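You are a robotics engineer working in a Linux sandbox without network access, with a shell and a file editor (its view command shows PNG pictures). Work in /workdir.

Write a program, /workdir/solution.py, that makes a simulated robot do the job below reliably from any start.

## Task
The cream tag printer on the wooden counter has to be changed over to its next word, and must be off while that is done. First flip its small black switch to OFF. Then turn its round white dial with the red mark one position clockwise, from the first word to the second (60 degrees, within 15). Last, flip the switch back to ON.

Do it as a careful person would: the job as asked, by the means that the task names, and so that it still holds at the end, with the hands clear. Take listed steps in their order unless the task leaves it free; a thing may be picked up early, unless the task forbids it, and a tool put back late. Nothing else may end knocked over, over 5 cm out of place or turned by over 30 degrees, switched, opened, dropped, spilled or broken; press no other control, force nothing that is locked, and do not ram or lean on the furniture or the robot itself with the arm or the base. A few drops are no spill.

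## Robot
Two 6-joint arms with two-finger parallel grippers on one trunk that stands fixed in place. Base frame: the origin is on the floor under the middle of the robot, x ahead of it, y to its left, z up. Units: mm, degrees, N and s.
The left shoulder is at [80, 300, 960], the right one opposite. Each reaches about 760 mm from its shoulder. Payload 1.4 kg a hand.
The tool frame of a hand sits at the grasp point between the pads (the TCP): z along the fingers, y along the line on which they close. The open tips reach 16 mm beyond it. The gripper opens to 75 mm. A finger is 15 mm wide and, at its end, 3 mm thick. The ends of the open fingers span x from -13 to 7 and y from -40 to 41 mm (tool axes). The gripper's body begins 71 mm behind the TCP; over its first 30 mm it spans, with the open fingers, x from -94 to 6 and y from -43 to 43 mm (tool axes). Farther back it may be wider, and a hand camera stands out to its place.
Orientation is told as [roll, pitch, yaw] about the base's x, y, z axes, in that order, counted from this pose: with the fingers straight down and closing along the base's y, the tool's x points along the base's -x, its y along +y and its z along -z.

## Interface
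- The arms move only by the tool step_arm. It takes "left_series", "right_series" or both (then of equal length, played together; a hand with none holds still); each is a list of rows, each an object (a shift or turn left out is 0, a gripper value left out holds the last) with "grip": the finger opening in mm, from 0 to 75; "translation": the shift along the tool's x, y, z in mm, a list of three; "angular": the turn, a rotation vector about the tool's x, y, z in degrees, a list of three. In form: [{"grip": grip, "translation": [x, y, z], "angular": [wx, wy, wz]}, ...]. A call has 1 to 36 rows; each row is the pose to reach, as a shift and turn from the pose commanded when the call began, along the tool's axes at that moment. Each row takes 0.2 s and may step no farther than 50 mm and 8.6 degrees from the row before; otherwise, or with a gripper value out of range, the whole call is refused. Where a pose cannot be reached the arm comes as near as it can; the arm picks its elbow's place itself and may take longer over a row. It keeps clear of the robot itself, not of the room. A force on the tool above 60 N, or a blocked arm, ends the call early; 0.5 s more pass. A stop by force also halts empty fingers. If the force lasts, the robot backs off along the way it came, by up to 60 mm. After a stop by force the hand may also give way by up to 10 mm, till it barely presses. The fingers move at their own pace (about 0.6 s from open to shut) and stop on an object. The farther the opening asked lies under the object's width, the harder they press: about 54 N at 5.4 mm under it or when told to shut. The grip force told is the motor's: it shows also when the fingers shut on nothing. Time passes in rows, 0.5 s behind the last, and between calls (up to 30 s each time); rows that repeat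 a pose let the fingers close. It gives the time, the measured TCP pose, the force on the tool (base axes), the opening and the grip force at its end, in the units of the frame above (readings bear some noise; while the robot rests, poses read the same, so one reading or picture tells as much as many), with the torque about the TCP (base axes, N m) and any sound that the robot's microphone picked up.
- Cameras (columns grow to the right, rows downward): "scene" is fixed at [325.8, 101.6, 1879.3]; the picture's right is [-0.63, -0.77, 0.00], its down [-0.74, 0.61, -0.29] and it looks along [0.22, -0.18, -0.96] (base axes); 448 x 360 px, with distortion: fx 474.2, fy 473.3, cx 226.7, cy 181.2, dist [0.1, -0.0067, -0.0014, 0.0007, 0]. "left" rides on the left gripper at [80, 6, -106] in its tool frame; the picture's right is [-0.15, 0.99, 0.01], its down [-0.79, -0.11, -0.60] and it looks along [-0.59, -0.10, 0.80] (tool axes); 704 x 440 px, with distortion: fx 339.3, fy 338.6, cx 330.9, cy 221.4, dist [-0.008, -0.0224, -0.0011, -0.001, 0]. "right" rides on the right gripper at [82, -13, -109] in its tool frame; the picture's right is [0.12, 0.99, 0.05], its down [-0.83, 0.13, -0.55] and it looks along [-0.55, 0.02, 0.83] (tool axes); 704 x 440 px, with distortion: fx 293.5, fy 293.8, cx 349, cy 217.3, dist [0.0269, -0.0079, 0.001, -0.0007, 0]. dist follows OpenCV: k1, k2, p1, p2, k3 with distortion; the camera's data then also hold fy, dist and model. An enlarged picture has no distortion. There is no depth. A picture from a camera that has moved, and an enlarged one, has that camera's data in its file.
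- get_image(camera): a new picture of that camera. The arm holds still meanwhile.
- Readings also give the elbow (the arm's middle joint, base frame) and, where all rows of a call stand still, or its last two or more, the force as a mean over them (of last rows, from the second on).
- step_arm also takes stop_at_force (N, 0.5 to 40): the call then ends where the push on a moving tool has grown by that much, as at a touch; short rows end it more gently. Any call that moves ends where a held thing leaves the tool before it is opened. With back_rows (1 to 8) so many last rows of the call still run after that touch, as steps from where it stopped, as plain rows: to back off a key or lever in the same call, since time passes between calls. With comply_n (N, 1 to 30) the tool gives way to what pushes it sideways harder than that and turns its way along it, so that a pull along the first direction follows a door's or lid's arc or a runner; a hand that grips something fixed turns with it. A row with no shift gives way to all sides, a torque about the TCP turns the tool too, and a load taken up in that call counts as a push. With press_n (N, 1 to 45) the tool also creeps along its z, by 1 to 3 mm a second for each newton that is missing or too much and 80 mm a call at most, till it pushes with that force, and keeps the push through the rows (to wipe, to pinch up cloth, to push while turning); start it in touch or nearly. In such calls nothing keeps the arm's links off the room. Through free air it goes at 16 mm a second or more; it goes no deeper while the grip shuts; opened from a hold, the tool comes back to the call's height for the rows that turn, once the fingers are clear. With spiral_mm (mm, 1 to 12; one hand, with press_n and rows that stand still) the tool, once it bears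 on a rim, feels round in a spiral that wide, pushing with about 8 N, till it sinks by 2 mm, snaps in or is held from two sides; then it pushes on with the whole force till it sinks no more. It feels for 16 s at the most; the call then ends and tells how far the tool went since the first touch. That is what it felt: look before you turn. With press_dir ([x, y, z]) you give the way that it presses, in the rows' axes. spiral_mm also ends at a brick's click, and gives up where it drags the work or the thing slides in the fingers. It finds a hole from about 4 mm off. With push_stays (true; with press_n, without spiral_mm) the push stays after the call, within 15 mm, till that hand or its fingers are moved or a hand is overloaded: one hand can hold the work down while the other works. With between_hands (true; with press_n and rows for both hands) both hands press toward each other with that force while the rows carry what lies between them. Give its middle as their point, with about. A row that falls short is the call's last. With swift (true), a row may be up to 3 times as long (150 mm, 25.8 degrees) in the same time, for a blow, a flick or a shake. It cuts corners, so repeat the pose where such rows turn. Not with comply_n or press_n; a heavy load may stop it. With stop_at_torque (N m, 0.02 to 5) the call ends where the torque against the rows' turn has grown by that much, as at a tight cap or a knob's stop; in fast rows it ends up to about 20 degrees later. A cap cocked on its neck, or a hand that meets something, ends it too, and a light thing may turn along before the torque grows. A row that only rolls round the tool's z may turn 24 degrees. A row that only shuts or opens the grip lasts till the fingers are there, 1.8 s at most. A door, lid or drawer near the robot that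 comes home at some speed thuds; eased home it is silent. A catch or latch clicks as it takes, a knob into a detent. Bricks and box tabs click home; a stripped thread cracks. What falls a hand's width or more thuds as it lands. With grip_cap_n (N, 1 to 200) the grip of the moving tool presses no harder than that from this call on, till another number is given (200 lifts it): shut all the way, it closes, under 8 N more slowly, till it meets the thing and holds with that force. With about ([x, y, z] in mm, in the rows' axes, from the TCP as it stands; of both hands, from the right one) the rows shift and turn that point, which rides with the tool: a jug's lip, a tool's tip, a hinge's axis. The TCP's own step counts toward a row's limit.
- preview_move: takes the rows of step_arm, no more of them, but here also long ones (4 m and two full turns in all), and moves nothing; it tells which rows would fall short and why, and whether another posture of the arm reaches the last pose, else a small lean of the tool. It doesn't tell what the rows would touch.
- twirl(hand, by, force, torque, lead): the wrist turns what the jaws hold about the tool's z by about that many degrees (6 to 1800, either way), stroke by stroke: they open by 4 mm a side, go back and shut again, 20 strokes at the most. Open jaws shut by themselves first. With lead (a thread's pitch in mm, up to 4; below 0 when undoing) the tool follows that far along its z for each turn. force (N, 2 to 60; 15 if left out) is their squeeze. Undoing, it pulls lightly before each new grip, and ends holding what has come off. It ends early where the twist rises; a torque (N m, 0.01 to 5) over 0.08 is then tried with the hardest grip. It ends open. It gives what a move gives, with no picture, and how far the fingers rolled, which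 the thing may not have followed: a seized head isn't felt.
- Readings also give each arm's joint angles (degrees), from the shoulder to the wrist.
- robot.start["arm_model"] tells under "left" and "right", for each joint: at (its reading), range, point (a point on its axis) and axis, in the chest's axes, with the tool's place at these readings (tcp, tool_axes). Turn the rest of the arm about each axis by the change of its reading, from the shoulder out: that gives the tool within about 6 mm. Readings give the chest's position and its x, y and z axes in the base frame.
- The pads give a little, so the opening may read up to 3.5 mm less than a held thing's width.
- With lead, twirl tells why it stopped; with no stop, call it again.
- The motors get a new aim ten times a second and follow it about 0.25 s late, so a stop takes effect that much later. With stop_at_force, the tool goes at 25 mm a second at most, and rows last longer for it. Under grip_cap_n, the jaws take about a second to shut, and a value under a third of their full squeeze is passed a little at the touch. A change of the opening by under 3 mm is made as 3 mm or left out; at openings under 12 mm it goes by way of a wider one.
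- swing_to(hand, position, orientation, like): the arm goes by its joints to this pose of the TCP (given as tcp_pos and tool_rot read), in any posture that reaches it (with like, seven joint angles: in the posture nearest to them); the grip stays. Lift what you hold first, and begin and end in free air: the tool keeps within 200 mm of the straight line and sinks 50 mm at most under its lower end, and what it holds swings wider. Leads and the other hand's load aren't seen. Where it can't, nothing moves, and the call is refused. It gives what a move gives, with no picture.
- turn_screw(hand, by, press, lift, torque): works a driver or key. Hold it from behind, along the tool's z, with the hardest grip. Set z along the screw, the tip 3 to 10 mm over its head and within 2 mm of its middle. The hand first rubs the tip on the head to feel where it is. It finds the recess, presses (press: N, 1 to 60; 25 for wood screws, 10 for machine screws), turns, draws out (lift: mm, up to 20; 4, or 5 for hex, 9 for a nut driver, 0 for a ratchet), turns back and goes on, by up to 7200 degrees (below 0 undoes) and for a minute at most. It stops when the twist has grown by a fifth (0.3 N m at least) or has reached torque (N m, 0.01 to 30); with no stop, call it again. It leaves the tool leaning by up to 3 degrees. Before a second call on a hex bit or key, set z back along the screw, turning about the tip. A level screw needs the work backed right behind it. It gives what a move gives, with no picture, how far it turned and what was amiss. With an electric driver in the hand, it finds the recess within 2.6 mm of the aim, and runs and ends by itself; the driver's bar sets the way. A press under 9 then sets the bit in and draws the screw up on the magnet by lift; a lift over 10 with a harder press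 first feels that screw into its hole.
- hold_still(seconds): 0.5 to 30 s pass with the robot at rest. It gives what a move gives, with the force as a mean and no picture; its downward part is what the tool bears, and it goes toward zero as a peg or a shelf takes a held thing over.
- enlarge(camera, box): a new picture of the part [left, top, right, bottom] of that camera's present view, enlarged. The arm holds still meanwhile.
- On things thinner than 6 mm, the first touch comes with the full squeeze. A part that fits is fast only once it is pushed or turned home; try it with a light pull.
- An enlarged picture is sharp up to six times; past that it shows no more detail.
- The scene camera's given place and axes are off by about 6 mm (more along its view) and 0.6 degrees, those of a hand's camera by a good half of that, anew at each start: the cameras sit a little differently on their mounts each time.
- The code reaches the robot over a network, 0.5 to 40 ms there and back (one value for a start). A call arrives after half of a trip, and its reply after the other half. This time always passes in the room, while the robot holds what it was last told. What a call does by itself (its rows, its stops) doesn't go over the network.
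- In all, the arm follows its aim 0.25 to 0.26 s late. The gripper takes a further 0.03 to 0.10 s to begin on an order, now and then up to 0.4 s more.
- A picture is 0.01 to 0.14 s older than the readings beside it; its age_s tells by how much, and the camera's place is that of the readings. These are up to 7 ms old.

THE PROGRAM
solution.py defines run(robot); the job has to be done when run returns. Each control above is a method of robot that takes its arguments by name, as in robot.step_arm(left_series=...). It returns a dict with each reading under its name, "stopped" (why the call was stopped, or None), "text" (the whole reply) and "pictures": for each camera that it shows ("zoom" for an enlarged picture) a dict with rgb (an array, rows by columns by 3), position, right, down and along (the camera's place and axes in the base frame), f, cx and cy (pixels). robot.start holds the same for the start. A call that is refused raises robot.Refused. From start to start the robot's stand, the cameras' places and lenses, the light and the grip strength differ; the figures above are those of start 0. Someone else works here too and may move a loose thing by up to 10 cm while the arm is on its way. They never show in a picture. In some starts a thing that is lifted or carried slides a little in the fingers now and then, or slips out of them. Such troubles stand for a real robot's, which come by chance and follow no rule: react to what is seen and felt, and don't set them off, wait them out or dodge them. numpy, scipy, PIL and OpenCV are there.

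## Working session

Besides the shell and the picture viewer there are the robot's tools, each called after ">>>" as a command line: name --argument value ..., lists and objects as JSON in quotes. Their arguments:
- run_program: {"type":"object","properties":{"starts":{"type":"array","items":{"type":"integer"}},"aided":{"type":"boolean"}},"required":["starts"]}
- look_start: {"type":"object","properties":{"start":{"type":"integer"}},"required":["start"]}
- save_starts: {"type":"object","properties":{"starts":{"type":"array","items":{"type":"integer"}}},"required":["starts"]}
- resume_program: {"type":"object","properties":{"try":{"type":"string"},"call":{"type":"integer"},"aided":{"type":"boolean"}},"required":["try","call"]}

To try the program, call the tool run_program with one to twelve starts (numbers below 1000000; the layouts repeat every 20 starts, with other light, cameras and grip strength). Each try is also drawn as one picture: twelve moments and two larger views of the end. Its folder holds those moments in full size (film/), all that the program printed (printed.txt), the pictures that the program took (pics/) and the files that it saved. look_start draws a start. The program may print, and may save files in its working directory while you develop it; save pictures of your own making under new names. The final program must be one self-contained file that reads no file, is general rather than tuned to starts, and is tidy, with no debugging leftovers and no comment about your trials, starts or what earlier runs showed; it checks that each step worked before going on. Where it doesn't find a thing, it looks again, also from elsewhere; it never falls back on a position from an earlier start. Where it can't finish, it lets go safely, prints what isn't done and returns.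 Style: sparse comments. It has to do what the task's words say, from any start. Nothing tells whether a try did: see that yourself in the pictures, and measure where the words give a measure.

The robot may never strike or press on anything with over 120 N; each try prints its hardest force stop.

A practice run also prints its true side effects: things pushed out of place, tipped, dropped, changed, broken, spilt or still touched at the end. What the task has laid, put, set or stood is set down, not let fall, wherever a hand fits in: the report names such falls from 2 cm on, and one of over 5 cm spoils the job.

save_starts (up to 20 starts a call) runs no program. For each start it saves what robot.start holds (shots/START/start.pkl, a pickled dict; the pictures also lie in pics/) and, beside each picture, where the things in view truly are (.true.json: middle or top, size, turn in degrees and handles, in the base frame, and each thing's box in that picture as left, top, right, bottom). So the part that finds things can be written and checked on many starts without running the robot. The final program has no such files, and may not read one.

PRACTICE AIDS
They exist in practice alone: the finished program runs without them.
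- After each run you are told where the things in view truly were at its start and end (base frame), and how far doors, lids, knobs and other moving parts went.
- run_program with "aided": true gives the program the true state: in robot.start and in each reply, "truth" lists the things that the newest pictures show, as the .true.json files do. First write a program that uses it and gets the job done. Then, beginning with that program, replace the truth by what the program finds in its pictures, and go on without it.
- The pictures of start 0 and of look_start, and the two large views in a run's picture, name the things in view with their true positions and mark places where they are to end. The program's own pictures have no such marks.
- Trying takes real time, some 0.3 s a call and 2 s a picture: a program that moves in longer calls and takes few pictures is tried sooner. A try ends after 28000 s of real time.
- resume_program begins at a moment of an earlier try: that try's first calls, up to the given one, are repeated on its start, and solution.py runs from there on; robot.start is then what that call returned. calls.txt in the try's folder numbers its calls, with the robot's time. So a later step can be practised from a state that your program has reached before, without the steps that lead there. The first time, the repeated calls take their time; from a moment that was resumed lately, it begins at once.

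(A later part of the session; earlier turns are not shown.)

```bash
cd /workdir && ls runs && for s in 0 1 3; do echo == $s; cat runs/006_start$s/trace.txt; cat runs/006_start$s/printed.txt; done
```

```text
002_start1
003_start0
004_start1
004_start2
004_start3
004_start4
005_start0
005_start1
006_start0
006_start1
006_start3
== 0
calib left 1.0 [ 0.6 -3.2 -0.2]
calib right 1.0 [ 0.2 -1.1  5.1]
scene [727.   63.9 994.6] 0.68
  2.3 r cmd [  -0.4    0.8 -120. ] at [ 396.9 -296.7 1004.8] lag [ 0.9 -0.3 -0.6] 0.2 F [-4.1, 0.0, -2.8] Mx 0.02 w 75.0 j6 -0.2 
  6.4 r cmd [-59.8 -30.3 -40. ] at [ 456.7 -329.3 1047. ] lag [ 1.1  2.3 -2.8] 0.3 F [-1.0, -1.5, 3.0] Mx -0.02 w 75.0 j6 90.0 
  9.2 r cmd [-288.9  -48.1 -110.7] at [ 30.7 134.  143.9] lag [-0.7 -3.   0.6] 0.4 F [-7.4, -4.3, -0.7] Mx 0.06 w 75.0 j6 96.1 
      LOOK 0.87 at [ 37.9 128.5 136.4] jump [ 7.2 -5.5 -7.5] [-1.6  1.7  4.8] lever 25 0.77 word True 0.68 dial None
 11.1 r cmd [ 44.4 -23.9 -43.5] at [ 78.6 102.1  95.3] lag [ 1.  -0.2 -3.6] 0.6 F [-3.1, -0.6, 2.4] Mx -0.13 w 0.0 j6 98.3 
      LOOK 0.94 at [ 75.4 102.2  94.9] jump [-3.3  0.1 -0.4] [-0.8  0.  -0.2] lever 20 0.78 word True 0.6 dial None
 12.3 r cmd [  5.    2.5 -23.6] at [ 80.  107.6  69.8] lag [ 0.8 -2.8 -2.4] 0.2 F [-6.2, -1.3, 1.2] Mx -0.01 w 0.0 j6 98.3 
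 13.3 r cmd [  0.1  -3.  -13.8] at [ 79.3 107.6  55.6] lag [ 1.2 -5.1 -2.3] 1.0 F [-5.3, -2.2, 1.2] Mx 0.06 w 0.0 j6 98.1 
 14.2 r cmd [  0.6  -2.9 -11.7] at [ 79.8 105.1  43.7] lag [ 1.4 -5.3 -1.9] 0.6 F [-9.0, -2.4, 0.4] Mx 0.05 w 0.0 j6 97.9 
      LOOK 0.83 at [ 78.7 105.   42.7] jump [-1.1 -0.  -1. ] [ 0.5  0.1 -0.4] lever 25 0.79 word True 0.53 dial None
 15.1 r cmd [ 1.2 -0.2 -6.7] at [ 79.3 104.7  36.5] lag [ 2.  -5.  -2.5] 0.8 F [-8.4, -2.3, 0.2] Mx 0.09 w 0.0 j6 97.7 
      LOOK 0.84 at [ 78.9 104.4  36.7] jump [-0.4 -0.3  0.2] [-0.1  0.2  0. ] lever 25 0.79 word True 0.52 dial None
 16.1 r cmd [ 1.   0.4 -9.1] at [ 79.7 106.4  27.3] lag [ 2.3 -6.4 -2.2] 1.0 F [-6.6, -2.4, 0.3] Mx 0.06 w 0.0 j6 97.6 
 17.1 r cmd [ 0.4 -1.5 -8. ] at [ 79.9 104.8  19.2] lag [ 2.5 -6.2 -2. ] 0.8 F [-11.2, -3.7, 0.6] Mx 0.06 w 0.0 j6 97.6 
 18.1 r cmd [ 0.2  0.1 -8.1] at [ 80.7 105.5  10.8] lag [ 1.8 -6.7 -1.8] 0.9 F [-7.5, -1.8, 0.8] Mx 0.01 w 0.0 j6 97.5 
      LOOK 0.78 at [ 79.9 105.4  11. ] jump [-0.8 -0.2  0.2] [-0.1 -0.6 -0.1] lever 25 0.8 word True 0.48 dial None
 18.9 r cmd [ 0.7 -5.8  0.7] at [81.2 98.8 10.5] lag [ 0.9 -6.2 -0.7] 0.4 F [2.7, 1.8, 0.1] Mx -0.03 w 0.0 j6 96.8 
 19.7 r cmd [-0.6 -6.1  1.7] at [79.5 98.9 11.2] lag [  1.2 -12.2  -0. ] 0.7 F [3.4, 0.8, 1.9] Mx -0.07 w 0.0 j6 97.0 
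 20.4 r cmd [ 0.7 -5.9  1.3] at [80.5 94.9 11.7] lag [  0.4 -14.1   0.7] 1.5 F [0.8, 0.5, 2.9] Mx -0.03 w 0.0 j6 97.0 
 21.1 r cmd [-0.4 -5.9  1.2] at [78.6 94.8 12.1] lag [  1.4 -19.9   1.4] 2.4 F [2.0, 0.7, 2.7] Mx -0.02 w 0.0 j6 97.1 
 21.9 r cmd [ 1.4 -5.8  1.2] at [78.  93.6 12.7] lag [  3.  -24.6   2. ] 3.5 F [-4.2, -0.4, 2.2] Mx 0.04 w 0.0 j6 97.1 
 22.7 r cmd [ 1.9 -5.7  1. ] at [79.6 90.4 13.3] lag [  3.4 -27.2   2.7] 3.6 F [-2.2, -1.6, 1.4] Mx 0.02 w 0.0 j6 97.2 
 23.4 r cmd [ 0.8 -5.9  1.1] at [81.2 79.3 14.5] lag [  2.5 -22.2   2.9] 2.8 F [-2.5, -0.4, 2.5] Mx -0.04 w 0.0 j6 97.2  heard: click ('heard', 'click')
 24.3 r cmd [-3.7 22.1 -0.4] at [80.3 80.9 14.6] lag [ 0.7 -1.5  1.8] 0.5 F [4.6, 1.5, 0.0] Mx -0.01 w 0.0 j6 97.2 
 25.9 r cmd [-1.5 13.9 53. ] at [81.8 81.3 69.2] lag [-1.2  9.3  1.1] 1.3 F [6.0, 1.8, -0.5] Mx -0.04 w 0.0 j6 97.5 
      LOOK 0.92 at [87.  80.2 68.1] jump [ 5.2 -1.  -1.1] [-0.1  0.3  0.1] lever -30 0.83 word False 0.97 dial None
 27.7 r cmd [-1.7 38.7 59. ] at [ 87.5 122.8 126.8] lag [-0.6  2.5  3.1] 0.4 F [4.5, 1.4, -1.3] Mx -0.01 w 0.0 j6 98.0 
 30.2 r cmd [210.4  18.8 170.4] at [310.6 145.8 273.1] lag [1.2 2.9 2.8] 0.9 F [3.8, -0.4, -1.4] Mx 0.02 w 74.3 j6 89.9 
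scene [727.5  63.8 993.8] 0.7
 32.3 l cmd [  -0.4    0.8 -120. ] at [ 394.9  299.4 1000.7] lag [2.2 0.1 5. ] 0.4 F [-5.3, 0.2, -3.6] Mx 0.0 w 75.0 j6 -0.3 
 36.4 l cmd [-59.8  30.9 -39.6] at [ 457.2  330.4 1047.7] lag [-0.1 -0.9 -2. ] 0.5 F [-2.8, -1.2, 2.8] Mx 0.02 w 75.0 j6 89.7 
 39.3 l cmd [337.1  57.7 -68.5] at [-12.9 140.  154.6] lag [ 2.9 -4.9 -1.7] 0.6 F [-4.4, 4.0, 0.8] Mx 0.01 w 75.0 j6 101.5 
      LOOK 0.85 at [ -6.2 144.5 149.2] jump [ 6.7  4.5 -5.4] [ 0.2  2.  -2.4] lever -30 0.86 word False 0.96 dial -0.8
 41.4 l cmd [-48.1 -39.2 -50. ] at [-52.9 100.4  99. ] lag [ 0.6 -0.4 -0.7] 0.5 F [-4.3, 2.0, 2.1] Mx 0.07 w 75.0 j6 104.3 
      LOOK 0.84 at [-50.5 100.7  99.9] jump [2.4 0.3 1. ] [-0.3 -0.1  0.1] lever None 0 word None 0.0 dial -0.3
 42.4 l cmd [ -4.5   4.8 -19.8] at [-54.  110.1  81. ] lag [-0.2 -5.4 -1.7] 0.6 F [-6.4, 2.8, 2.9] Mx -0.02 w 75.0 j6 104.2 
 43.3 l cmd [ -1.1  -4.9 -16. ] at [-54.1 106.1  65.5] lag [-1.  -6.4 -2.2] 1.0 F [-6.9, 1.8, 1.9] Mx -0.04 w 75.0 j6 104.2 
 44.3 l cmd [ -1.   -0.8 -12.5] at [-55.6 105.   52.6] lag [-0.5 -6.4 -1.8] 1.1 F [-6.0, 2.0, 2.0] Mx -0.02 w 75.0 j6 104.2 
      LOOK 0.74 at [-56.  105.1  52.3] jump [-0.5  0.  -0.2] [ 0.2 -0.5 -0.1] lever None 0 word None 0.0 dial 0.6
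 45.1 l cmd [ 1.1 -0.  -7.4] at [-55.5 105.   45.7] lag [-0.  -6.4 -2.5] 0.7 F [-5.6, 1.8, 1.0] Mx 0.02 w 75.0 j6 104.6 
      LOOK 0.73 at [-55.2 105.2  45.5] jump [ 0.3  0.2 -0.2] [-0.1 -0.   0. ] lever None 0 word None 0.0 dial 0.7
 46.4 l cmd [  0.1  -0.1 -10.2] at [-54.5 105.5  34.9] lag [-0.5 -7.  -2.1] 0.5 F [-6.2, 2.0, 1.7] Mx 0.01 w 75.0 j6 104.8 
 47.3 l cmd [-0.5 -0.4 -9.2] at [-54.7 105.1  26.5] lag [-0.7 -7.1 -2.9] 0.7 F [-5.6, 1.7, 2.2] Mx -0.05 w 75.0 j6 104.7 
 48.4 l cmd [ -0.3   0.1 -10.5] at [-55.  104.7  15.8] lag [-0.7 -6.7 -2.7] 1.0 F [-7.9, 2.4, 2.5] Mx -0.05 w 75.0 j6 104.7 
      LOOK 0.64 at [-54.9 104.7  15.9] jump [ 0.  -0.   0.1] [-0.1  0.4  0.1] lever None 0 word None 0.0 dial 0.6
 53.3 l cmd [0. 0. 0.] at [-55.3 105.1  15.5] lag [-0.4 -7.1 -2.3] 1.2 F [-4.3, 1.3, 0.8] Mx -0.01 w 30.6 j6 104.8 
 56.2 l cmd [ 0.9 -2.7 -0.1] at [-57.2 107.2  12.5] lag [ 1.8 -8.9  0.7] 1.9 F [-6.4, 3.4, -0.2] Mx -0.12 w 30.8 j6 48.6 
 57.0 l cmd [-1.6  8.9  1.6] at [-57.2 106.9  12.9] lag [0.  0.3 1.6] 0.2 F [1.1, -1.0, -1.6] Mx 0.0 w 30.8 j6 48.5  heard: click ('heard', 'click')
 58.3 l cmd [ 0. -0. -0.] at [-56.5 106.6  13.4] lag [-0.6  0.6  1.1] 0.2 F [1.8, -1.2, -0.7] Mx -0.02 w 75.0 j6 48.6 
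 59.8 l cmd [ 1.3 15.2 49. ] at [-58.2 111.6  61.4] lag [1.6 9.9 2.4] 1.3 F [5.5, -1.4, -0.6] Mx 0.06 w 75.0 j6 48.7 
      LOOK 0.84 at [-58.4 111.   62. ] jump [-0.1 -0.6  0.6] [-0.2  0.3 -0.2] lever None 0 word False 0.98 dial 59.3
 61.9 l cmd [ 0.1 37.  73.4] at [-58.8 153.8 135.3] lag [0.4 2.1 3.5] 0.3 F [5.5, -1.1, -0.8] Mx 0.02 w 75.0 j6 49.2 
 64.4 l cmd [-208.  -178.8  117.8] at [-338.9  158.7  235.8] lag [1.3 2.7 4. ] 0.7 F [4.1, 1.3, -0.2] Mx 0.06 w 75.0 j6 89.6 
scene [728.9  64.2 993.7] 0.61
 67.7 r cmd [-289.5  -15.9 -121.4] at [ 32.9 139.7 145.9] lag [-2.9 -4.6 -1.9] 0.9 F [-1.3, -0.9, -0.1] Mx 0.07 w 74.3 j6 90.3 
      LOOK 0.92 at [ 40.8 132.6 133.8] jump [  7.9  -7.2 -12.1] [-2.   1.3  4.4] lever -30 0.82 word False 0.97 dial None
 69.7 r cmd [ 41.5 -46.2 -40.6] at [77.1 82.3 92.2] lag [ 0.3 -0.1 -2.9] 0.6 F [-6.1, -1.3, 3.3] Mx -0.12 w 60.5 j6 93.1 
      LOOK 0.91 at [73.4 82.7 92.2] jump [-3.8  0.3  0.1] [-0.4  0.1 -0.3] lever -30 0.82 word False 0.98 dial None
 70.8 r cmd [  6.7   4.1 -21.1] at [80.2 92.4 72. ] lag [-0.2 -5.4 -4. ] 0.3 F [-5.2, -0.8, 0.9] Mx 0.02 w 60.5 j6 93.7 
 71.7 r cmd [ -0.1  -5.9 -15.8] at [77.2 89.3 55.8] lag [ 2.5 -7.6 -3.8] 0.7 F [-6.2, -0.4, 1.4] Mx 0.03 w 60.5 j6 93.7 
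 72.6 r cmd [  2.9  -2.4 -11.8] at [81.9 86.6 43.1] lag [ 0.6 -7.1 -3. ] 1.0 F [-4.3, -2.4, 2.1] Mx 0.01 w 60.5 j6 93.7 
      LOOK 0.82 at [80.3 86.9 41.9] jump [-1.6  0.2 -1.2] [-0.3 -0.3 -0.3] lever -30 0.8 word False 0.98 dial None
 73.5 r cmd [-0.2  0.1 -5.9] at [80.  86.9 36. ] lag [ 0.6 -7.  -3. ] 1.0 F [-4.9, -1.2, 0.4] Mx 0.04 w 60.5 j6 93.2 
      LOOK 0.81 at [79.6 86.6 35.8] jump [-0.4 -0.3 -0.2] [ 0.1 -0.  -0. ] lever -30 0.79 word False 0.98 dial None
 74.5 r cmd [ 0.4  0.2 -8.2] at [79.4 86.8 26. ] lag [ 1.2 -6.8 -1.3] 0.9 F [-8.3, -1.8, 1.9] Mx 0.02 w 60.5 j6 93.0 
 75.4 r cmd [ 0.6  0.  -6.6] at [79.5 86.4 21.1] lag [ 1.8 -6.2 -3. ] 0.8 F [-5.6, -0.9, 1.9] Mx 0.06 w 60.5 j6 93.0 
 76.6 r cmd [  0.5   0.3 -10.1] at [80.2 86.7  9.9] lag [ 1.5 -6.  -1.9] 0.7 F [-10.4, -2.7, 2.7] Mx 0.03 w 60.5 j6 93.1 
      LOOK 0.83 at [79.2 87.4 10.2] jump [-1.1  0.8  0.3] [-0.3  0.  -0. ] lever -25 0.79 word False 0.95 dial None
 77.4 r cmd [0.4 5.9 1.1] at [79.8 87.8 10.2] lag [ 1.8 -0.5 -0.5] 0.3 F [5.1, 1.2, -1.9] Mx 0.02 w 60.5 j6 93.0 
 78.2 r cmd [-0.1  5.9  1.6] at [80.5 84.8 11.2] lag [1.6 8.3 0.4] 0.8 F [5.0, 1.0, -3.2] Mx -0.03 w 60.5 j6 93.1 
 78.9 r cmd [-0.6  5.8  1.2] at [78.8 91.5 12.7] lag [2.7 7.6 0.1] 0.6 F [5.3, 1.7, -4.3] Mx -0.03 w 60.5 j6 93.1 
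 79.6 r cmd [ 0.7  6.1 -0.1] at [81.3 96.4 12.5] lag [1.4 8.9 0.6] 0.2 F [4.8, 2.4, -3.2] Mx 0.03 w 60.5 j6 93.1 
 80.3 r cmd [-1.7  6.1  0.5] at [80.8 98.8 12.9] lag [ 0.7 12.3  1.3] 0.7 F [4.0, 1.4, -2.5] Mx 0.05 w 60.5 j6 93.1 
 81.1 r cmd [-1.1  5.9  0.8] at [ 80.4 100.2  14.4] lag [ 0.6 16.7  1. ] 1.7 F [4.2, 1.1, -2.3] Mx 0.05 w 60.5 j6 93.1 
 81.8 r cmd [-0.6  5.7 -0.2] at [ 80.3 100.5  14.7] lag [ 0.5 22.1  1. ] 2.8 F [4.6, 1.0, -3.0] Mx 0.0 w 60.5 j6 93.0 
 82.5 r cmd [-0.5  5.7  0. ] at [ 80.4 101.   14.8] lag [ 0.4 27.4  1.4] 3.7 F [5.1, 1.5, -2.7] Mx 0.04 w 60.5 j6 92.9 
 83.3 r cmd [-0.6  5.8  0.2] at [ 80.8 102.2  15.1] lag [-0.2 31.9  2. ] 4.7 F [7.2, 1.8, -3.3] Mx -0.03 w 60.5 j6 92.9 
 84.0 r cmd [-1.1  5.8  0.6] at [ 79.2 116.1  16.2] lag [ 0.3 24.4  1.5] 3.4 F [7.3, 2.1, -4.4] Mx -0.05 w 60.7 j6 93.0  heard: click ('heard', 'click')
 85.0 r cmd [  1.9 -24.1   3.3] at [ 79.3 109.5  17.8] lag [0.1 6.4 0.5] 0.7 F [6.9, 2.2, -3.0] Mx 0.06 w 60.5 j6 93.1 
 86.6 r cmd [-0.5  7.5 51.2] at [ 80.2 111.   67.3] lag [-0.8  8.2  2.8] 0.9 F [5.0, 0.3, -1.0] Mx -0.01 w 60.5 j6 93.1 
      LOOK 0.87 at [ 86.2 108.9  66.2] jump [ 5.9 -2.1 -1.1] [0.5 0.1 0.1] lever 20 0.77 word True 0.59 dial None
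 88.4 r cmd [-1.6 40.2 58.7] at [ 86.6 149.7 127.8] lag [-0.5  4.1  2.2] 0.3 F [5.6, 1.2, -1.9] Mx -0.02 w 60.5 j6 93.3 
 91.0 r cmd [211.8  35.7 164.3] at [316.5 148.7 272.9] lag [-0.2  0.   2.9] 0.2 F [4.0, 1.2, -0.9] Mx 0.02 w 75.0 j6 90.2 
Done: switch to OFF.
Done: dial to the second word.
Done: switch back to ON.
== 1
calib left 1.0 [ 1.9  2.3 -3.2]
calib right 1.0 [-0.5 -0.6 -1. ]
scene [753.4  36.3 974.9] 0.72
  2.2 r cmd [  -1.     0.8 -120. ] at [ 398.8 -299.7 1004.5] lag [ 0.1  0.3 -0.3] 0.3 F [-7.5, -0.3, -4.7] Mx 0.0 w 75.0 j6 -0.3 
  6.6 r cmd [-60.2 -30.  -39.7] at [ 459.4 -330.4 1046.4] lag [-0.5  1.  -2.2] 0.4 F [0.1, 1.0, 4.7] Mx -0.04 w 75.0 j6 89.6 
  9.3 r cmd [-284.8  -70.9 -117.3] at [ 31.5 133.2 146.3] lag [-1.6 -2.1 -1.8] 0.8 F [-6.8, -5.0, 1.0] Mx 0.05 w 75.0 j6 98.4 
      LOOK 0.87 at [ 49.5 109.1 143.1] jump [ 18.  -24.1  -3.2] [-2.9  1.1  5.5] lever 25 0.81 word True 0.49 dial None
 11.5 r cmd [ 32.8  -4.8 -50.6] at [ 79.7 103.7  92.4] lag [-0.8 -0.8 -3. ] 0.8 F [-7.4, -1.8, 1.3] Mx -0.13 w 0.0 j6 100.9 
      LOOK 0.9 at [ 75.6 102.6  93. ] jump [-4.1 -1.1  0.6] [-0.3 -0.1 -0.3] lever 25 0.81 word True 0.37 dial None
 12.5 r cmd [  4.7   2.  -21.8] at [ 79.4 109.2  69.9] lag [-0.3 -4.9 -2. ] 0.5 F [-5.4, -1.7, 0.5] Mx 0.01 w 0.0 j6 100.8 
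 13.4 r cmd [  0.8  -4.7 -13.8] at [ 79.  106.1  55.8] lag [ 0.4 -6.1 -1.9] 0.7 F [-5.8, -1.6, 0.8] Mx 0.08 w 0.0 j6 100.3 
 14.2 r cmd [  0.9  -1.6 -11.8] at [ 80.8 105.   44.2] lag [-0.5 -6.  -2.1] 1.0 F [-8.8, -3.1, 0.5] Mx 0.04 w 0.0 j6 100.0 
      LOOK 0.82 at [ 80.  104.1  43.8] jump [-0.8 -0.9 -0.4] [-0.1 -0.1 -0.3] lever 25 0.81 word True 0.31 dial None
 15.0 r cmd [-0.1  0.5 -7.9] at [ 78.4 105.2  36.1] lag [ 1.2 -6.2 -2.2] 1.0 F [-10.0, -4.6, 0.8] Mx 0.05 w 0.0 j6 99.8 
      LOOK 0.81 at [ 78.3 105.3  36.5] jump [-0.1  0.1  0.5] [ 0.1 -0.2 -0.1] lever 25 0.8 word True 0.3 dial None
 16.0 r cmd [ 1.8 -0.5 -8.9] at [ 80.3 105.2  27.3] lag [ 0.9 -6.4 -1.8] 1.0 F [-8.8, -2.8, 0.3] Mx 0.05 w 0.0 j6 99.3 
 16.9 r cmd [-0.3 -0.6 -7.9] at [ 79.9 105.   19.7] lag [ 1.  -6.5 -2.1] 1.1 F [-7.1, -2.4, 0.4] Mx 0.06 w 0.0 j6 99.3 
 17.8 r cmd [ 0.1 -0.4 -8.7] at [ 80.5 105.   11. ] lag [ 0.5 -6.6 -2.1] 0.8 F [-7.1, -2.3, 0.1] Mx 0.04 w 0.0 j6 98.9 
      LOOK 0.85 at [ 79.2 105.   11.3] jump [-1.3 -0.1  0.3] [-0.1 -0.2 -0.1] lever 25 0.84 word True 0.29 dial None
 18.7 r cmd [ 1.3 -6.   0.6] at [ 79.5 101.    9.6] lag [ 1.  -8.7 -0.2] 0.7 F [-1.9, 0.4, 1.0] Mx 0.02 w 0.0 j6 98.7 
 19.4 r cmd [ 0.9 -5.8  2.7] at [80.  95.9 11.3] lag [ 1.1 -9.6  0.5] 0.5 F [1.2, 0.5, 2.4] Mx -0.01 w 0.0 j6 98.7 
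 20.1 r cmd [ 0.5 -6.   1.4] at [79.8 95.6 11.4] lag [  1.  -15.1   1.5] 1.2 F [-0.2, 0.3, 2.3] Mx -0.05 w 0.0 j6 98.8 
 20.8 r cmd [ 0.4 -5.8  1.6] at [79.1 95.2 11.9] lag [  1.6 -20.6   2.2] 2.4 F [3.1, 0.6, 2.8] Mx -0.11 w 0.0 j6 98.8 
 21.5 r cmd [ 0.9 -5.7  1.4] at [79.3 94.5 12.3] lag [  1.8 -25.7   3.1] 3.7 F [3.3, 1.7, 2.8] Mx -0.12 w 0.0 j6 98.8 
 22.3 r cmd [ 0.5 -5.8  1.4] at [79.2 94.  12.2] lag [  2.2 -31.    4.6] 4.9 F [0.3, 0.4, 2.0] Mx -0.13 w 0.0 j6 98.9 
 23.0 r cmd [ 0.7 -5.8  1.9] at [78.6 93.  13. ] lag [  3.3 -35.8   5.9] 5.9 F [1.9, 1.2, 3.4] Mx -0.09 w 0.0 j6 98.9 
 23.7 r cmd [ 1.4 -5.7  1.8] at [80.1 78.1 17.5] lag [  3.6 -27.1   3.7] 4.7 F [-1.0, -0.7, 0.8] Mx -0.06 w 0.0 j6 99.0  heard: click ('heard', 'click')
 24.7 r cmd [-4.8 26.9 -1.1] at [80.2 79.4 17.1] lag [-0.2 -1.3  2.3] 0.4 F [5.0, 1.6, 2.0] Mx -0.07 w 0.0 j6 99.1 
 26.2 r cmd [-0.5 14.8 49.7] at [81.8 80.8 68. ] lag [-1.3  8.4  2.3] 1.3 F [5.7, 1.1, -1.7] Mx -0.05 w 0.0 j6 99.2 
      LOOK 0.87 at [87.1 79.6 66.3] jump [ 5.3 -1.2 -1.8] [0.  0.4 0.4] lever -25 0.8 word False 0.98 dial None
 28.1 r cmd [-1.8 40.9 58.6] at [ 87.7 121.6 126.9] lag [-0.7  3.   3.1] 0.2 F [5.2, 1.9, -0.6] Mx -0.04 w 0.0 j6 100.0 
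 30.6 r cmd [246.6  31.8 131.5] at [328.8 144.4 258. ] lag [1.4 1.8 2.2] 0.9 F [3.8, -0.4, -1.1] Mx 0.04 w 75.0 j6 90.0 
scene [753.4  36.3 975. ] 0.71
 32.5 l cmd [  -1.     0.6 -120. ] at [ 398.4  298.4 1006. ] lag [ 0.7  1.1 -1.2] 0.3 F [-4.3, 0.8, -2.6] Mx 0.0 w 75.0 j6 -0.2 
 36.7 l cmd [-60.   30.8 -39.3] at [ 459.6  330.3 1047.3] lag [-0.5 -0.8 -2.5] 0.6 F [-0.4, 1.3, 5.0] Mx 0.08 w 75.0 j6 89.6 
 39.9 l cmd [350.5  40.7 -83.6] at [-11.6 139.8 154.7] lag [ 1.6 -4.7 -1.8] 0.8 F [-5.2, 4.2, 1.8] Mx -0.04 w 75.0 j6 101.7 
      LOOK 0.88 at [  4.5 120.3 150. ] jump [ 16.1 -19.5  -4.7] [-3.3  2.5 -2.1] lever -25 0.85 word False 0.95 dial -0.1
 42.4 l cmd [-58.4 -16.1 -51.3] at [-52.7 102.1 100.1] lag [-1.  -1.9 -1.8] 0.5 F [-6.4, 2.0, 2.6] Mx 0.07 w 75.0 j6 103.4 
      LOOK 0.8 at [-49.1 101.8  99. ] jump [ 3.6 -0.3 -1.1] [-0.3 -0.1  0.5] lever None 0 word False 0.97 dial -0.0
 43.4 l cmd [ -6.1   2.5 -18.8] at [-55.1 109.8  80.8] lag [-0.9 -6.6 -2.8] 0.6 F [-6.2, 1.8, 1.5] Mx -0.05 w 75.0 j6 103.3 
 44.3 l cmd [ -0.   -5.6 -15.7] at [-54.4 105.8  65.5] lag [-1.4 -7.3 -3.4] 1.2 F [-5.7, 1.4, 1.5] Mx -0.1 w 75.0 j6 103.2 
 45.2 l cmd [ -0.6  -1.5 -12.6] at [-55.1 104.3  52.3] lag [-1.3 -6.7 -2.6] 0.7 F [-6.9, 2.2, 2.1] Mx -0.03 w 75.0 j6 103.2 
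      LOOK 0.76 at [-53.4 103.7  51.9] jump [ 1.7 -0.7 -0.4] [ 0.3 -0.1  0.2] lever None 0 word False 0.96 dial 0.4
< truncated lines 146-153 >
... 13.7] lag [-2.1 -7.9 -0.9] 2.0 F [-4.8, 2.1, 0.2] Mx 0.01 w 30.7 j6 44.8  heard: click ('heard', 'click')
 58.3 l cmd [2.1 8.  2.7] at [-53.7 105.1  14.1] lag [-0.1 -0.4  1.6] 0.3 F [0.8, -0.5, 1.0] Mx 0.06 w 30.7 j6 45.1 
 59.8 l cmd [-0. -0. -0.] at [-53.7 103.3  14.8] lag [-0.2  1.4  0.9] 0.1 F [4.7, -2.0, -0.5] Mx 0.01 w 75.0 j6 45.0 
 61.3 l cmd [ 0.6 17.5 46.8] at [-54.4 107.7  62.2] lag [ 0.6 10.5  1.8] 1.2 F [11.0, -3.8, -1.8] Mx 0.04 w 75.0 j6 45.0 
      LOOK 0.79 at [-57.1 106.7  63. ] jump [-2.7 -1.   0.8] [-0.2  0.7 -0.5] lever -30 0.86 word False 0.95 dial 59.3
 63.3 l cmd [ 0.4 41.5 70.2] at [-57.4 144.7 136.3] lag [0.3 7.  2.6] 0.7 F [5.8, -0.7, -0.8] Mx 0.01 w 75.0 j6 45.1 
 66.0 l cmd [-154.9 -151.6  219.6] at [-316.4  151.2  303. ] lag [0.8 1.9 2.8] 0.8 F [4.1, 0.5, -1.6] Mx 0.06 w 75.0 j6 89.3 
scene [754.3  36.6 978.3] 0.63
 69.3 r cmd [-285.1  -30.  -133. ] at [ 31.7 140.9 145.3] lag [-1.8 -5.8 -1.2] 1.1 F [-6.3, -4.6, 2.0] Mx 0.1 w 75.0 j6 90.7 
      LOOK 0.92 at [ 48.4 118.7 137.7] jump [ 16.7 -22.2  -7.5] [-2.9  0.8  5.1] lever -25 0.82 word False 0.95 dial None
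 71.5 r cmd [ 34.4 -32.3 -44.9] at [78.5 80.8 92.9] lag [ 0.3  0.3 -2.9] 1.1 F [-5.9, -1.1, 2.3] Mx -0.08 w 60.1 j6 92.3 
      LOOK 0.9 at [75.2 79.9 93.1] jump [-3.3 -0.8  0.2] [-0.4 -0.  -0.4] lever -30 0.82 word False 0.94 dial None
 72.5 r cmd [  4.8   6.5 -22. ] at [79.3 92.7 69.9] lag [ 0.6 -5.2 -2. ] 0.4 F [-7.7, -2.4, 4.0] Mx -0.1 w 60.1 j6 93.6 
 73.4 r cmd [  0.9  -6.3 -13.7] at [79.9 88.1 55.6] lag [ 0.6 -6.2 -1.7] 0.8 F [-6.2, -1.7, 0.9] Mx 0.02 w 60.1 j6 93.5 
 74.2 r cmd [  0.   -1.7 -11.6] at [81.3 85.7 43.8] lag [-0.7 -4.9 -1.4] 0.5 F [-0.9, 0.0, -0.1] Mx 0.04 w 60.1 j6 93.5 
      LOOK 0.86 at [79.3 84.9 42.9] jump [-2.  -0.7 -0.9] [-0.4 -0.2 -0.3] lever -30 0.8 word False 0.95 dial None
 75.0 r cmd [ 0.8  1.6 -6.9] at [79.7 87.7 36.6] lag [-0.3 -5.6 -2. ] 0.6 F [-8.4, -2.1, 0.8] Mx 0.08 w 60.1 j6 93.2 
      LOOK 0.84 at [79.2 88.1 36.8] jump [-0.5  0.5  0.2] [ 0.1 -0.1 -0.2] lever -30 0.78 word False 0.95 dial None
 76.1 r cmd [ 0.9 -1.5 -9.1] at [79.5 87.5 27.1] lag [ 0.1 -6.  -1.5] 1.1 F [-8.9, -2.6, 3.2] Mx 0.12 w 60.1 j6 93.0 
 77.0 r cmd [ 0.4 -0.8 -7.9] at [79.4 88.  19.3] lag [ 0.7 -7.  -1.4] 0.8 F [-3.8, -0.8, 0.4] Mx 0.09 w 60.1 j6 92.8 
 77.9 r cmd [ 0.7 -1.5 -8.2] at [80.3 87.  10.9] lag [ 0.4 -7.1 -1.3] 0.7 F [-9.5, -3.0, 3.5] Mx -0.07 w 60.1 j6 92.8 
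      LOOK 0.79 at [79.6 87.6 10.8] jump [-0.7  0.6 -0.1] [-0.2  0.1  0.1] lever -25 0.8 word False 0.96 dial None
 78.7 r cmd [-0.   5.9  0.4] at [79.4 86.8 10.9] lag [ 1.1 -0.4 -0.6] 0.2 F [-2.2, -1.3, 0.6] Mx -0.01 w 60.1 j6 92.8 
 79.5 r cmd [0.3 6.  0.9] at [79.7 87.2 10.7] lag [1.5 5.1 0.9] 0.3 F [4.2, 2.2, -1.3] Mx 0.02 w 60.1 j6 92.8 
 80.2 r cmd [-0.1  6.   1.5] at [80.4 88.3 11.9] lag [1.3 9.8 1.7] 0.9 F [5.2, 1.5, -2.7] Mx 0.02 w 60.1 j6 92.8 
 80.9 r cmd [-0.7  5.9  0.8] at [80.7 93.9 13.4] lag [ 0.5 10.2  1.2] 0.9 F [3.7, 1.7, -2.4] Mx 0.08 w 60.1 j6 92.8 
 81.6 r cmd [-1.3  5.9 -0.4] at [80.2 98.7 13.6] lag [ 0.2 11.5  1.1] 0.7 F [3.7, 0.4, -2.8] Mx 0.03 w 60.1 j6 92.8 
 82.3 r cmd [-0.8  6.  -0.2] at [79.7 99.3 14. ] lag [ 0.8 16.6  1.4] 1.5 F [4.4, 1.3, -3.4] Mx 0.03 w 60.1 j6 93.0 
 83.1 r cmd [-0.   5.8  0.2] at [80.4 99.9 14.2] lag [ 0.7 21.7  1.9] 2.7 F [5.5, 2.4, -4.7] Mx 0.06 w 60.1 j6 92.9 
 83.8 r cmd [-0.6  5.7  0.5] at [ 78.9 100.4  14.9] lag [ 2.1 27.   2.3] 3.7 F [8.4, 3.0, -3.6] Mx 0.11 w 60.2 j6 92.8 
 84.5 r cmd [0.8 5.9 0.1] at [ 79.9 101.4  15.1] lag [ 2.4 31.7  2.8] 4.5 F [7.6, 3.1, -4.5] Mx -0.02 w 60.1 j6 92.9 
 85.2 r cmd [-0.3  5.9  0.2] at [ 80.4 103.1  15.7] lag [ 2.1 35.9  3.3] 5.2 F [9.1, 3.6, -5.0] Mx 0.07 w 60.2 j6 92.7 
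 86.0 r cmd [-0.9  5.8 -0.4] at [ 79.9 105.8  16.9] lag [ 2.4 39.   2.5] 5.6 F [5.6, 1.7, -2.9] Mx -0.05 w 60.1 j6 92.7 
 86.7 r cmd [-0.4  5.7 -1.6] at [ 80.4 117.   16.8] lag [ 1.8 34.1  1.4] 4.9 F [-1.2, -0.8, -4.2] Mx 0.04 w 60.2 j6 92.7  heard: click ('heard', 'click')
 87.8 r cmd [  2.3 -33.6   5.7] at [ 79.8 113.3  17.2] lag [0.7 3.5 1.8] 0.5 F [4.7, 2.2, -1.5] Mx -0.01 w 60.1 j6 92.6 
 89.3 r cmd [-1.1 11.  50.3] at [ 79.6 113.8  67.1] lag [0.4 9.3 3.1] 0.8 F [6.2, 1.3, -2.5] Mx -0.01 w 60.1 j6 92.6 
      LOOK 0.87 at [ 85.  111.9  65.3] jump [ 5.5 -1.9 -1.8] [ 0.4 -0.1  0.1] lever 25 0.78 word True 0.39 dial None
 91.1 r cmd [-2.6 40.4 58.6] at [ 85.2 153.1 126.7] lag [-0.2  3.6  3.4] 0.5 F [6.3, 1.7, -1.4] Mx 0.01 w 60.1 j6 92.7 
 93.7 r cmd [248.   41.  120.4] at [332.1 144.8 258.8] lag [0.1 1.4 2.2] 0.5 F [5.0, -0.3, -0.3] Mx 0.02 w 75.0 j6 90.5 
Done: switch to OFF.
Done: dial to the second word.
Done: switch back to ON.
== 3
calib left 1.0 [ 0.3 -1.8  2.8]
calib right 0.9886363636363636 [ 1.5  3.3 -2.9]
scene [704.6  67.3 972.5] 0.83
  1.9 r cmd [   0.2   -0.6 -120. ] at [ 396.  -302.5 1002.5] lag [ 0.6 -0.2  1.7] 0.1 F [-5.1, 0.0, -4.0] Mx -0.02 w 75.0 j6 -0.3 
  6.2 r cmd [-59.9 -30.2 -39.9] at [ 456.7 -331.7 1046. ] lag [-0.1 -1.  -1.8] 0.3 F [-0.7, -0.8, 3.6] Mx -0.08 w 75.0 j6 89.7 
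  8.9 r cmd [-315.   -60.7  -73.9] at [ 31.3 134.  146.9] lag [-1.3 -3.1 -2.4] 0.5 F [-5.4, -4.0, 0.4] Mx 0.03 w 75.0 j6 100.7 
      LOOK 0.89 at [ 26.7 118.9 152.9] jump [ -4.6 -15.2   6. ] [1.3 1.2 2.7] lever 25 0.8 word True 0.62 dial None
 10.9 r cmd [ 54.8 -13.2 -60.4] at [ 79.3 106.1  92.1] lag [-0.6 -4.1 -3.4] 0.3 F [-6.8, -2.7, 0.0] Mx 0.01 w 0.0 j6 100.4 
      LOOK 0.91 at [ 79.3 107.2  94.3] jump [0.1 1.2 2.2] [-0.2  0.1 -0.1] lever 25 0.75 word True 0.45 dial None
 12.0 r cmd [  1.   -1.6 -23.3] at [ 80.5 105.9  70.5] lag [-1.  -4.9 -2.9] 0.6 F [-7.2, -2.1, 0.6] Mx 0.06 w 0.0 j6 100.3 
 12.9 r cmd [ -0.4  -0.5 -14.5] at [ 78.4 103.2  56.5] lag [ 0.5 -3.2 -3.3] 0.5 F [-3.5, -1.0, 2.2] Mx -0.01 w 0.0 j6 99.6 
 13.9 r cmd [  1.6   2.1 -12.4] at [ 80.9 106.9  43.2] lag [-0.4 -5.1 -2.6] 0.6 F [-0.3, 0.0, 0.1] Mx 0.05 w 0.0 j6 99.4 
      LOOK 0.84 at [ 81.8 106.5  43.3] jump [ 1.  -0.4  0. ] [-0.1 -0.1 -0. ] lever 25 0.74 word True 0.39 dial None
 14.7 r cmd [-1.8 -1.3 -7.3] at [ 80.3 105.2  35.5] lag [-0.6 -5.3 -2.1] 0.7 F [-6.8, -1.9, 0.3] Mx 0.06 w 0.0 j6 99.4 
      LOOK 0.84 at [ 80.4 105.3  35.8] jump [0.1 0.  0.2] [ 0.1 -0.1 -0.1] lever 25 0.77 word True 0.38 dial None
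 15.7 r cmd [-0.3  0.  -8.1] at [ 79.6 105.7  27.8] lag [-0.2 -5.9 -2.2] 0.9 F [-8.6, -2.2, 0.8] Mx 0.05 w 0.0 j6 99.2 
 16.6 r cmd [ 0.5 -0.3 -8.4] at [ 79.7 104.7  19.5] lag [ 0.  -5.6 -2.3] 1.1 F [-7.8, -1.9, 0.5] Mx 0.0 w 0.0 j6 99.0 
 17.6 r cmd [ 0.3  0.6 -8.4] at [ 78.8 105.8  11.4] lag [ 1.3 -6.5 -2.7] 0.7 F [-10.1, -4.5, -0.7] Mx 0.05 w 0.0 j6 98.8 
      LOOK 0.83 at [ 79.9 106.   11.4] jump [1.1 0.2 0. ] [-0.  -0.2 -0.1] lever 25 0.85 word True 0.34 dial None
 18.4 r cmd [ 0.5 -6.1 -0.1] at [ 79.7 102.2   9.4] lag [ 1.6 -8.7 -0.6] 0.5 F [-0.7, 0.0, 1.6] Mx 0.0 w 0.0 j6 98.4 
 19.1 r cmd [ 0.5 -6.1  2.4] at [80.3 97.1 11.7] lag [ 1.2 -9.6 -0.3] 0.4 F [1.7, 0.7, 1.0] Mx -0.05 w 0.0 j6 98.5 
 19.9 r cmd [-0.2 -6.1  0.6] at [79.1 95.8 11.7] lag [  2.  -14.2   0.4] 1.0 F [0.7, 0.0, 2.0] Mx -0.04 w 0.0 j6 98.8 
 20.6 r cmd [ 1.  -5.9  1. ] at [80.5 94.9 11.8] lag [  1.3 -19.    1.6] 2.2 F [-3.0, -0.3, 2.0] Mx -0.05 w 0.0 j6 98.8 
 21.4 r cmd [-0.5 -5.8  1.4] at [77.7 94.8 12.7] lag [  3.4 -24.6   2.4] 3.4 F [-4.1, -1.8, 2.2] Mx 0.05 w 0.0 j6 98.7 
 22.2 r cmd [ 2.1 -5.8  0.9] at [80.2 90.4 13.3] lag [  3.1 -26.2   3.1] 3.9 F [-5.6, -1.9, 2.3] Mx 0.01 w 0.0 j6 98.9 
 23.0 r cmd [-0.2 -6.   0.8] at [79.3 79.8 15.3] lag [  3.8 -21.8   2.2] 3.2 F [-5.2, -2.8, 3.2] Mx 0.03 w 0.0 j6 98.9  heard: click ('heard', 'click')
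 23.9 r cmd [-4.  21.7  1.3] at [79.2 81.1 15.4] lag [ 0.1 -1.2  1.9] 0.4 F [2.9, 0.0, -1.2] Mx 0.02 w 0.0 j6 99.1 
 25.5 r cmd [-0.4 10.8 52.7] at [79.8 82.7 69.5] lag [-0.5  8.1  0.5] 1.3 F [7.8, 3.6, -0.8] Mx -0.06 w 0.0 j6 99.4 
      LOOK 0.86 at [80.3 81.7 68.4] jump [ 0.5 -1.  -1.1] [-0.1  0.5  0.2] lever -25 0.8 word False 0.97 dial None
 27.3 r cmd [-1.3 36.7 61.3] at [ 79.1 126.5 126.5] lag [1.2 0.1 3.5] 0.2 F [4.4, 2.1, -0.9] Mx 0.06 w 0.0 j6 100.7 
 29.9 r cmd [263.   14.  109.8] at [343.2 160.4 232.9] lag [-1.5  1.2  1.2] 0.5 F [3.1, 0.9, 1.2] Mx 0.06 w 75.0 j6 89.9 
scene [704.3  67.3 972.9] 0.82
 31.6 l cmd [   1.7   -0.6 -120. ] at [ 393.3  296.7 1003.7] lag [0.1 0.8 9.5] 0.4 F [-3.1, 0.5, -3.1] Mx 0.01 w 75.0 j6 -0.2  left hand out of reach, approached as far as the arm can: row 4 (row 4: joint 4 at its end (1 is at the shoulder); short by 6.0 mm and 0.0 degrees)
 35.8 l cmd [-59.2  30.3 -41. ] at [ 453.9  327.6 1049.4] lag [-0.5 -0.1  3.8] 0.5 F [2.7, 2.4, 1.1] Mx 0.05 w 75.0 j6 90.1 
 38.5 l cmd [318.7  22.9 -47.9] at [ -9.4 131.4 156.6] lag [-0.7  3.6 -3.7] 0.5 F [-1.9, 3.2, -0.6] Mx -0.03 w 75.0 j6 101.8 
      LOOK 0.88 at [-12.9 127.6 172.4] jump [-3.6 -3.9 15.8] [ 3.6 -0.5 -4.5] lever -30 0.85 word False 0.96 dial 0.3
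 40.7 l cmd [-42.3 -21.9 -71.4] at [-55.5 106.8  99. ] lag [-0.1  1.9 -2.6] 0.9 F [-5.3, 0.8, 0.4] Mx 0.01 w 75.0 j6 108.1 
      LOOK 0.88 at [-53.  106.4 100.8] jump [ 2.4 -0.4  1.8] [ 0.1 -0.3 -0.4] lever None 0 word False 0.98 dial 0.5
 41.8 l cmd [ -2.1   0.3 -20.8] at [-54.5 106.7  80.7] lag [-0.5  0.2 -3.4] 0.9 F [-5.6, 2.0, 2.2] Mx 0.01 w 75.0 j6 108.5 
 42.7 l cmd [ -0.7  -0.4 -15.8] at [-55.2 104.6  65.2] lag [-0.3  0.6 -3.6] 0.9 F [-6.4, 2.7, 1.9] Mx 0.01 w 75.0 j6 108.5 
 43.6 l cmd [  0.1   1.4 -12.1] at [-55.8 106.6  52.2] lag [ 0.5 -1.  -2.7] 1.0 F [-5.3, 1.3, 1.6] Mx 0.0 w 75.0 j6 108.5 
      LOOK 0.78 at [-56.2 105.9  52.2] jump [-0.4 -0.8  0. ] [ 0.3 -0.3 -0.2] lever None 0 word False 0.97 dial 0.6
 44.4 l cmd [ 1.2 -0.4 -7.2] at [-54.7 104.1  44.9] lag [ 0.1 -0.2 -2.7] 0.8 F [-5.2, 1.2, 0.8] Mx -0.03 w 75.0 j6 108.5 
      LOOK 0.77 at [-54.5 103.6  44.8] jump [ 0.1 -0.6 -0.1] [ 0.1 -0.1 -0. ] lever None 0 word False 0.97 dial 0.5
 45.5 l cmd [-0.4  2.2 -9.3] at [-55.5 105.6  34.2] lag [ 0.6 -0.8 -1.6] 0.9 F [-9.0, 3.4, 2.3] Mx -0.03 w 75.0 j6 108.8 
 46.4 l cmd [ 0.5  0.1 -8.6] at [-53.3 105.6  25.9] lag [-1.1 -1.5 -1.9] 0.6 F [-4.8, 0.5, 3.7] Mx 0.0 w 75.0 j6 109.3 
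 47.5 l cmd [ -1.8   0.3 -10. ] at [-56.7 102.6  16.4] lag [ 0.5  1.  -2.3] 0.5 F [-5.5, 1.1, 1.7] Mx -0.02 w 75.0 j6 108.9 
      LOOK 0.7 at [-57.3 102.4  16.6] jump [-0.6 -0.1  0.2] [-0.1  0.1  0. ] lever None 0 word None 0.0 dial 0.6
 52.9 l cmd [0. 0. 0.] at [-56.5 104.5  16. ] lag [-0.2 -1.  -1.6] 0.9 F [-6.4, 2.0, 2.2] Mx -0.02 w 30.6 j6 109.0 
 55.8 l cmd [ 2.6 -5.8  4.5] at [-57.3 107.9  14.4] lag [ 1.2 -2.8  0.2] 1.8 F [-11.3, 5.7, -0.1] Mx -0.08 w 30.6 j6 52.0  heard: click ('heard', 'click')
 56.6 l cmd [-1.   2.7  2.1] at [-57.3 107.2  15.4] lag [0.2 0.8 1.2] 0.5 F [0.7, -0.4, 1.0] Mx 0.1 w 30.6 j6 52.0 
 57.9 l cmd [0. 0. 0.] at [-57.6 106.1  16.1] lag [0.4 1.9 0.4] 0.4 F [2.9, -1.2, 0.3] Mx 0.0 w 74.6 j6 52.0 
 59.4 l cmd [ 0.9 10.2 48. ] at [-58.9 106.9  62.3] lag [ 1.  14.   1.3] 1.2 F [7.8, -2.1, -1.2] Mx 0.1 w 74.6 j6 52.1 
      LOOK 0.83 at [-56.3 106.2  62.8] jump [ 2.6 -0.7  0.5] [-0.8 -0.3  0.2] lever -30 0.85 word False 0.97 dial 59.1
 61.5 l cmd [ 1.3 27.6 76. ] at [-54.7 144.3 136. ] lag [-1.4  6.8  2.8] 0.6 F [4.6, -1.9, -1.2] Mx -0.04 w 74.6 j6 52.5 
 64.1 l cmd [-215.1 -149.5  130.2] at [-322.7  173.4  249.3] lag [0.9 8.2 2.5] 0.3 F [0.7, 0.3, 0.8] Mx 0.06 w 74.6 j6 89.8 
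scene [704.9  67.7 973.8] 0.81
 67.2 r cmd [-316.1  -35.   -87.8] at [ 32.1 137.4 145. ] lag [-2.1 -2.3 -1. ] 1.0 F [-5.9, -5.2, 2.8] Mx 0.07 w 75.0 j6 90.7 
      LOOK 0.89 at [ 28.7 124.2 152.2] jump [ -3.3 -13.2   7.2] [1.5 0.7 3. ] lever -30 0.81 word False 0.92 dial None
 69.5 r cmd [ 52.9 -35.8 -59.9] at [79.8 86.2 92.7] lag [-1.7 -1.6 -2.7] 0.7 F [-3.9, -1.8, 2.4] Mx -0.08 w 60.1 j6 92.3 
      LOOK 0.93 at [79.  86.9 94.6] jump [-0.8  0.7  1.9] [-0.3  0.1 -0.1] lever -30 0.81 word False 0.95 dial None
 70.6 r cmd [  1.1   0.8 -23.7] at [77.4 88.6 70.6] lag [ 0.7 -3.2 -2.3] 0.4 F [-1.7, -1.7, -1.5] Mx 0.01 w 60.1 j6 93.8 
 71.5 r cmd [  2.6  -1.1 -14.6] at [80.1 88.2 55.5] lag [ 0.6 -4.3 -1.8] 0.7 F [-6.8, -1.8, 2.7] Mx 0.04 w 60.1 j6 93.7 
 72.3 r cmd [ -0.   -0.8 -11.5] at [80.4 87.5 44.2] lag [ 0.3 -4.7 -1.9] 0.7 F [-3.8, -0.2, 0.2] Mx 0.1 w 60.1 j6 93.6 
      LOOK 0.87 at [80.8 87.4 44.1] jump [ 0.5 -0.  -0.1] [-0.3 -0.2 -0. ] lever -30 0.79 word False 0.96 dial None
 73.2 r cmd [-0.7 -0.2 -8.1] at [80.  86.7 36.1] lag [ 0.3 -4.4 -2. ] 0.8 F [-6.3, -2.2, 2.0] Mx 0.06 w 60.1 j6 93.4 
      LOOK 0.87 at [80.5 86.9 36. ] jump [ 0.6  0.3 -0.1] [-0.  -0.1 -0.1] lever -25 0.78 word False 0.96 dial None
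 74.2 r cmd [-0.5  0.3 -8.3] at [79.3 88.  27.8] lag [ 1.  -5.3 -2.2] 0.8 F [-2.1, 0.6, -0.2] Mx 0.12 w 60.1 j6 93.0 
 75.2 r cmd [ 0.8 -0.7 -8.5] at [80.1 89.  19.4] lag [ 1.  -7.2 -2.2] 1.0 F [-6.3, -1.9, 2.3] Mx 0.04 w 60.1 j6 93.0 
 76.1 r cmd [ 0.  -1.7 -8.4] at [79.7 87.4 11.2] lag [ 1.3 -7.7 -2.4] 0.9 F [-5.4, -0.9, 0.7] Mx 0.01 w 60.1 j6 93.1 
      LOOK 0.81 at [80.  87.1 11.1] jump [ 0.3 -0.3 -0.1] [-0.2  0.1  0.2] lever -25 0.79 word False 0.98 dial None
 76.9 r cmd [-0.3  5.8  0.5] at [80.7 86.  10.8] lag [ 0.7 -0.8 -1.7] 0.1 F [-3.5, -1.0, -0.2] Mx 0.0 w 60.1 j6 93.1 
 77.7 r cmd [-0.9  5.7  1.3] at [80.2 86.3 11.2] lag [ 0.6  4.7 -0.9] 0.6 F [-0.2, -0.7, -0.4] Mx -0.06 w 60.1 j6 93.2 
 78.4 r cmd [-0.4  5.8  1.3] at [80.  87.6 11.6] lag [ 0.7  9.3 -0. ] 1.0 F [2.5, 1.6, -2.6] Mx -0.03 w 60.1 j6 93.2 
 79.1 r cmd [-0.2  5.9  1.4] at [79.4 95.1 12.3] lag [1.1 7.8 0.7] 0.9 F [0.1, 0.7, -0.3] Mx -0.01 w 60.1 j6 93.2 
 79.9 r cmd [0.1 6.  1.2] at [80.3 97.6 12.8] lag [ 0.8 11.3  1.4] 0.8 F [4.6, 2.1, -3.1] Mx 0.02 w 60.1 j6 93.2 
 80.6 r cmd [-0.7  6.   1.1] at [80.9 98.2 14.5] lag [ 0.2 16.5  0.9] 1.8 F [4.4, 2.2, -2.8] Mx 0.1 w 60.1 j6 93.2 
 81.3 r cmd [-1.   5.7 -0.1] at [80.5 98.8 14.5] lag [-0.1 21.5  0.8] 2.9 F [3.4, 1.8, -2.3] Mx 0.01 w 60.1 j6 93.2 
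 82.0 r cmd [-0.6  5.7  0.3] at [ 80.2 100.1  15.4] lag [-0.1 26.1  0.4] 3.8 F [7.2, 1.9, -4.0] Mx -0.02 w 60.1 j6 93.1 
 82.8 r cmd [-0.5  5.8 -0.2] at [ 80.3 100.4  15.5] lag [-0.3 31.6  0.4] 4.7 F [4.9, 0.9, -4.0] Mx 0.04 w 60.1 j6 93.1 
 83.5 r cmd [-0.6  5.8  0.2] at [ 79.8 107.6  16. ] lag [-0.1 30.5  0.4] 4.2 F [2.7, 0.9, -3.7] Mx -0.1 w 60.1 j6 93.2 
 84.2 r cmd [-0.4  6.1 -0.4] at [ 80.3 114.8  16.4] lag [-0.5 29.4 -0. ] 3.7 F [3.0, 1.5, -2.9] Mx 0.03 w 60.1 j6 93.2  heard: click ('heard', 'click')
 85.2 r cmd [  2.9 -29.1   3.5] at [ 80.  112.6  17.7] lag [0.3 2.2 0.7] 0.3 F [-1.3, -1.3, 0.4] Mx 0.0 w 60.1 j6 93.1 
 86.7 r cmd [-0.7  8.2 51.5] at [ 79.7 113.6  68.5] lag [0.5 8.7 1.5] 1.0 F [6.2, 1.7, -2.3] Mx -0.03 w 60.1 j6 93.2 
      LOOK 0.87 at [ 80.6 112.5  67. ] jump [ 0.9 -1.1 -1.5] [0.5 0.  0. ] lever 25 0.77 word True 0.45 dial None
 88.5 r cmd [-2.3 35.7 61.8] at [ 78.9 156.2 129. ] lag [1.7 1.4 1.1] 0.2 F [5.8, 1.2, -2.1] Mx 0.03 w 60.1 j6 93.3 
 91.1 r cmd [263.1  23.6 105.7] at [345.8 163.5 235.2] lag [-1.2 -1.6  0.3] 0.4 F [4.6, -0.1, -1.5] Mx 0.01 w 75.0 j6 90.2 
Done: switch to OFF.
Done: dial to the second word.
Done: switch back to ON.
```

```bash
cd /workdir && ls runs/006_start0 runs/006_start0/pics | head -60; cat dev/data.py; cat dev/t_scene.py; ls shots/0 shots/0/pics
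```

```text
runs/006_start0:
calls.txt
film
film.png
looks.pkl
pics
printed.txt
solution.py
trace.txt

runs/006_start0/pics:
000_left.json
000_left.png
000_right.json
000_right.png
000_scene.json
000_scene.png
001_scene.json
001_scene.png
006_right.json
006_right.png
008_right.json
008_right.png
013_right.json
013_right.png
015_right.json
015_right.png
020_right.json
020_right.png
031_right.json
031_right.png
035_scene.json
035_scene.png
040_left.json
040_left.png
042_left.json
042_left.png
047_left.json
047_left.png
049_left.json
049_left.png
054_left.json
054_left.png
062_left.json
062_left.png
065_scene.json
065_scene.png
067_right.json
067_right.png
070_right.json
070_right.png
074_right.json
074_right.png
076_right.json
076_right.png
081_right.json
081_right.png
096_right.json
096_right.png
import pickle,cv2,numpy as np,json
from scipy.spatial.transform import Rotation as Rot
np.set_printoptions(suppress=True, precision=1, linewidth=200)
def pose(R,p):
    T=np.eye(4);T[:3,:3]=R;T[:3,3]=p;return T
def true_pose(things):
    T={o['name']:o for o in things}
    sw=np.array(T['tag printer switch']['pivot']); di=np.array(T['tag printer word dial']['pivot'])
    u=di-sw; yaw=np.arctan2(-u[0],u[1])
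    B=Rot.from_euler('z',yaw).as_matrix()@np.array([[0,0,-1],[-1,0,0],[0,1,0]])
    return pose(B,(di-B@[-55,105,0]+sw-B@[80,80,0])/2)
def truth(i):
    return true_pose(json.load(open(f'/workdir/shots/{i}/pics/000_scene.true.json'))['things'])
def cam(p):
    return pose(Rot.from_matrix(np.array([p['right'],p['down'],p['along']]).T).as_matrix(),p['position'])
def pics():
    out=[]
    for i,d in [(0,'003'),(1,'004'),(2,'004'),(3,'004'),(4,'004')]:
        for t,s,r in pickle.load(open(f'/workdir/runs/{d}_start{i}/log.pkl','rb')):
            if t=='start': continue
            out.append((i,t,s,list(r['pictures'].values())[0],r.get('arm')))
    return out
import data,pickle,time,sys,numpy as np
from main import *
for i in map(int,sys.argv[1:]):
    s=pickle.load(open(f'../shots/{i}/start.pkl','rb'));t0=time.time()
    v=View(s['pictures']['scene']);P=v.printer_anywhere(3);T=data.truth(i)
    print(i,round(v.share,2),None if P is None else (carry(P,MIDDLE)-carry(T,MIDDLE),spin_of(P@np.linalg.inv(T))[2].round(1)),round(time.time()-t0,1))
shots/0:
pics
start.pkl

shots/0/pics:
000_left.json
000_left.png
000_left.true.json
000_right.json
000_right.png
000_right.true.json
000_scene.json
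000_scene.png
000_scene.true.json
```

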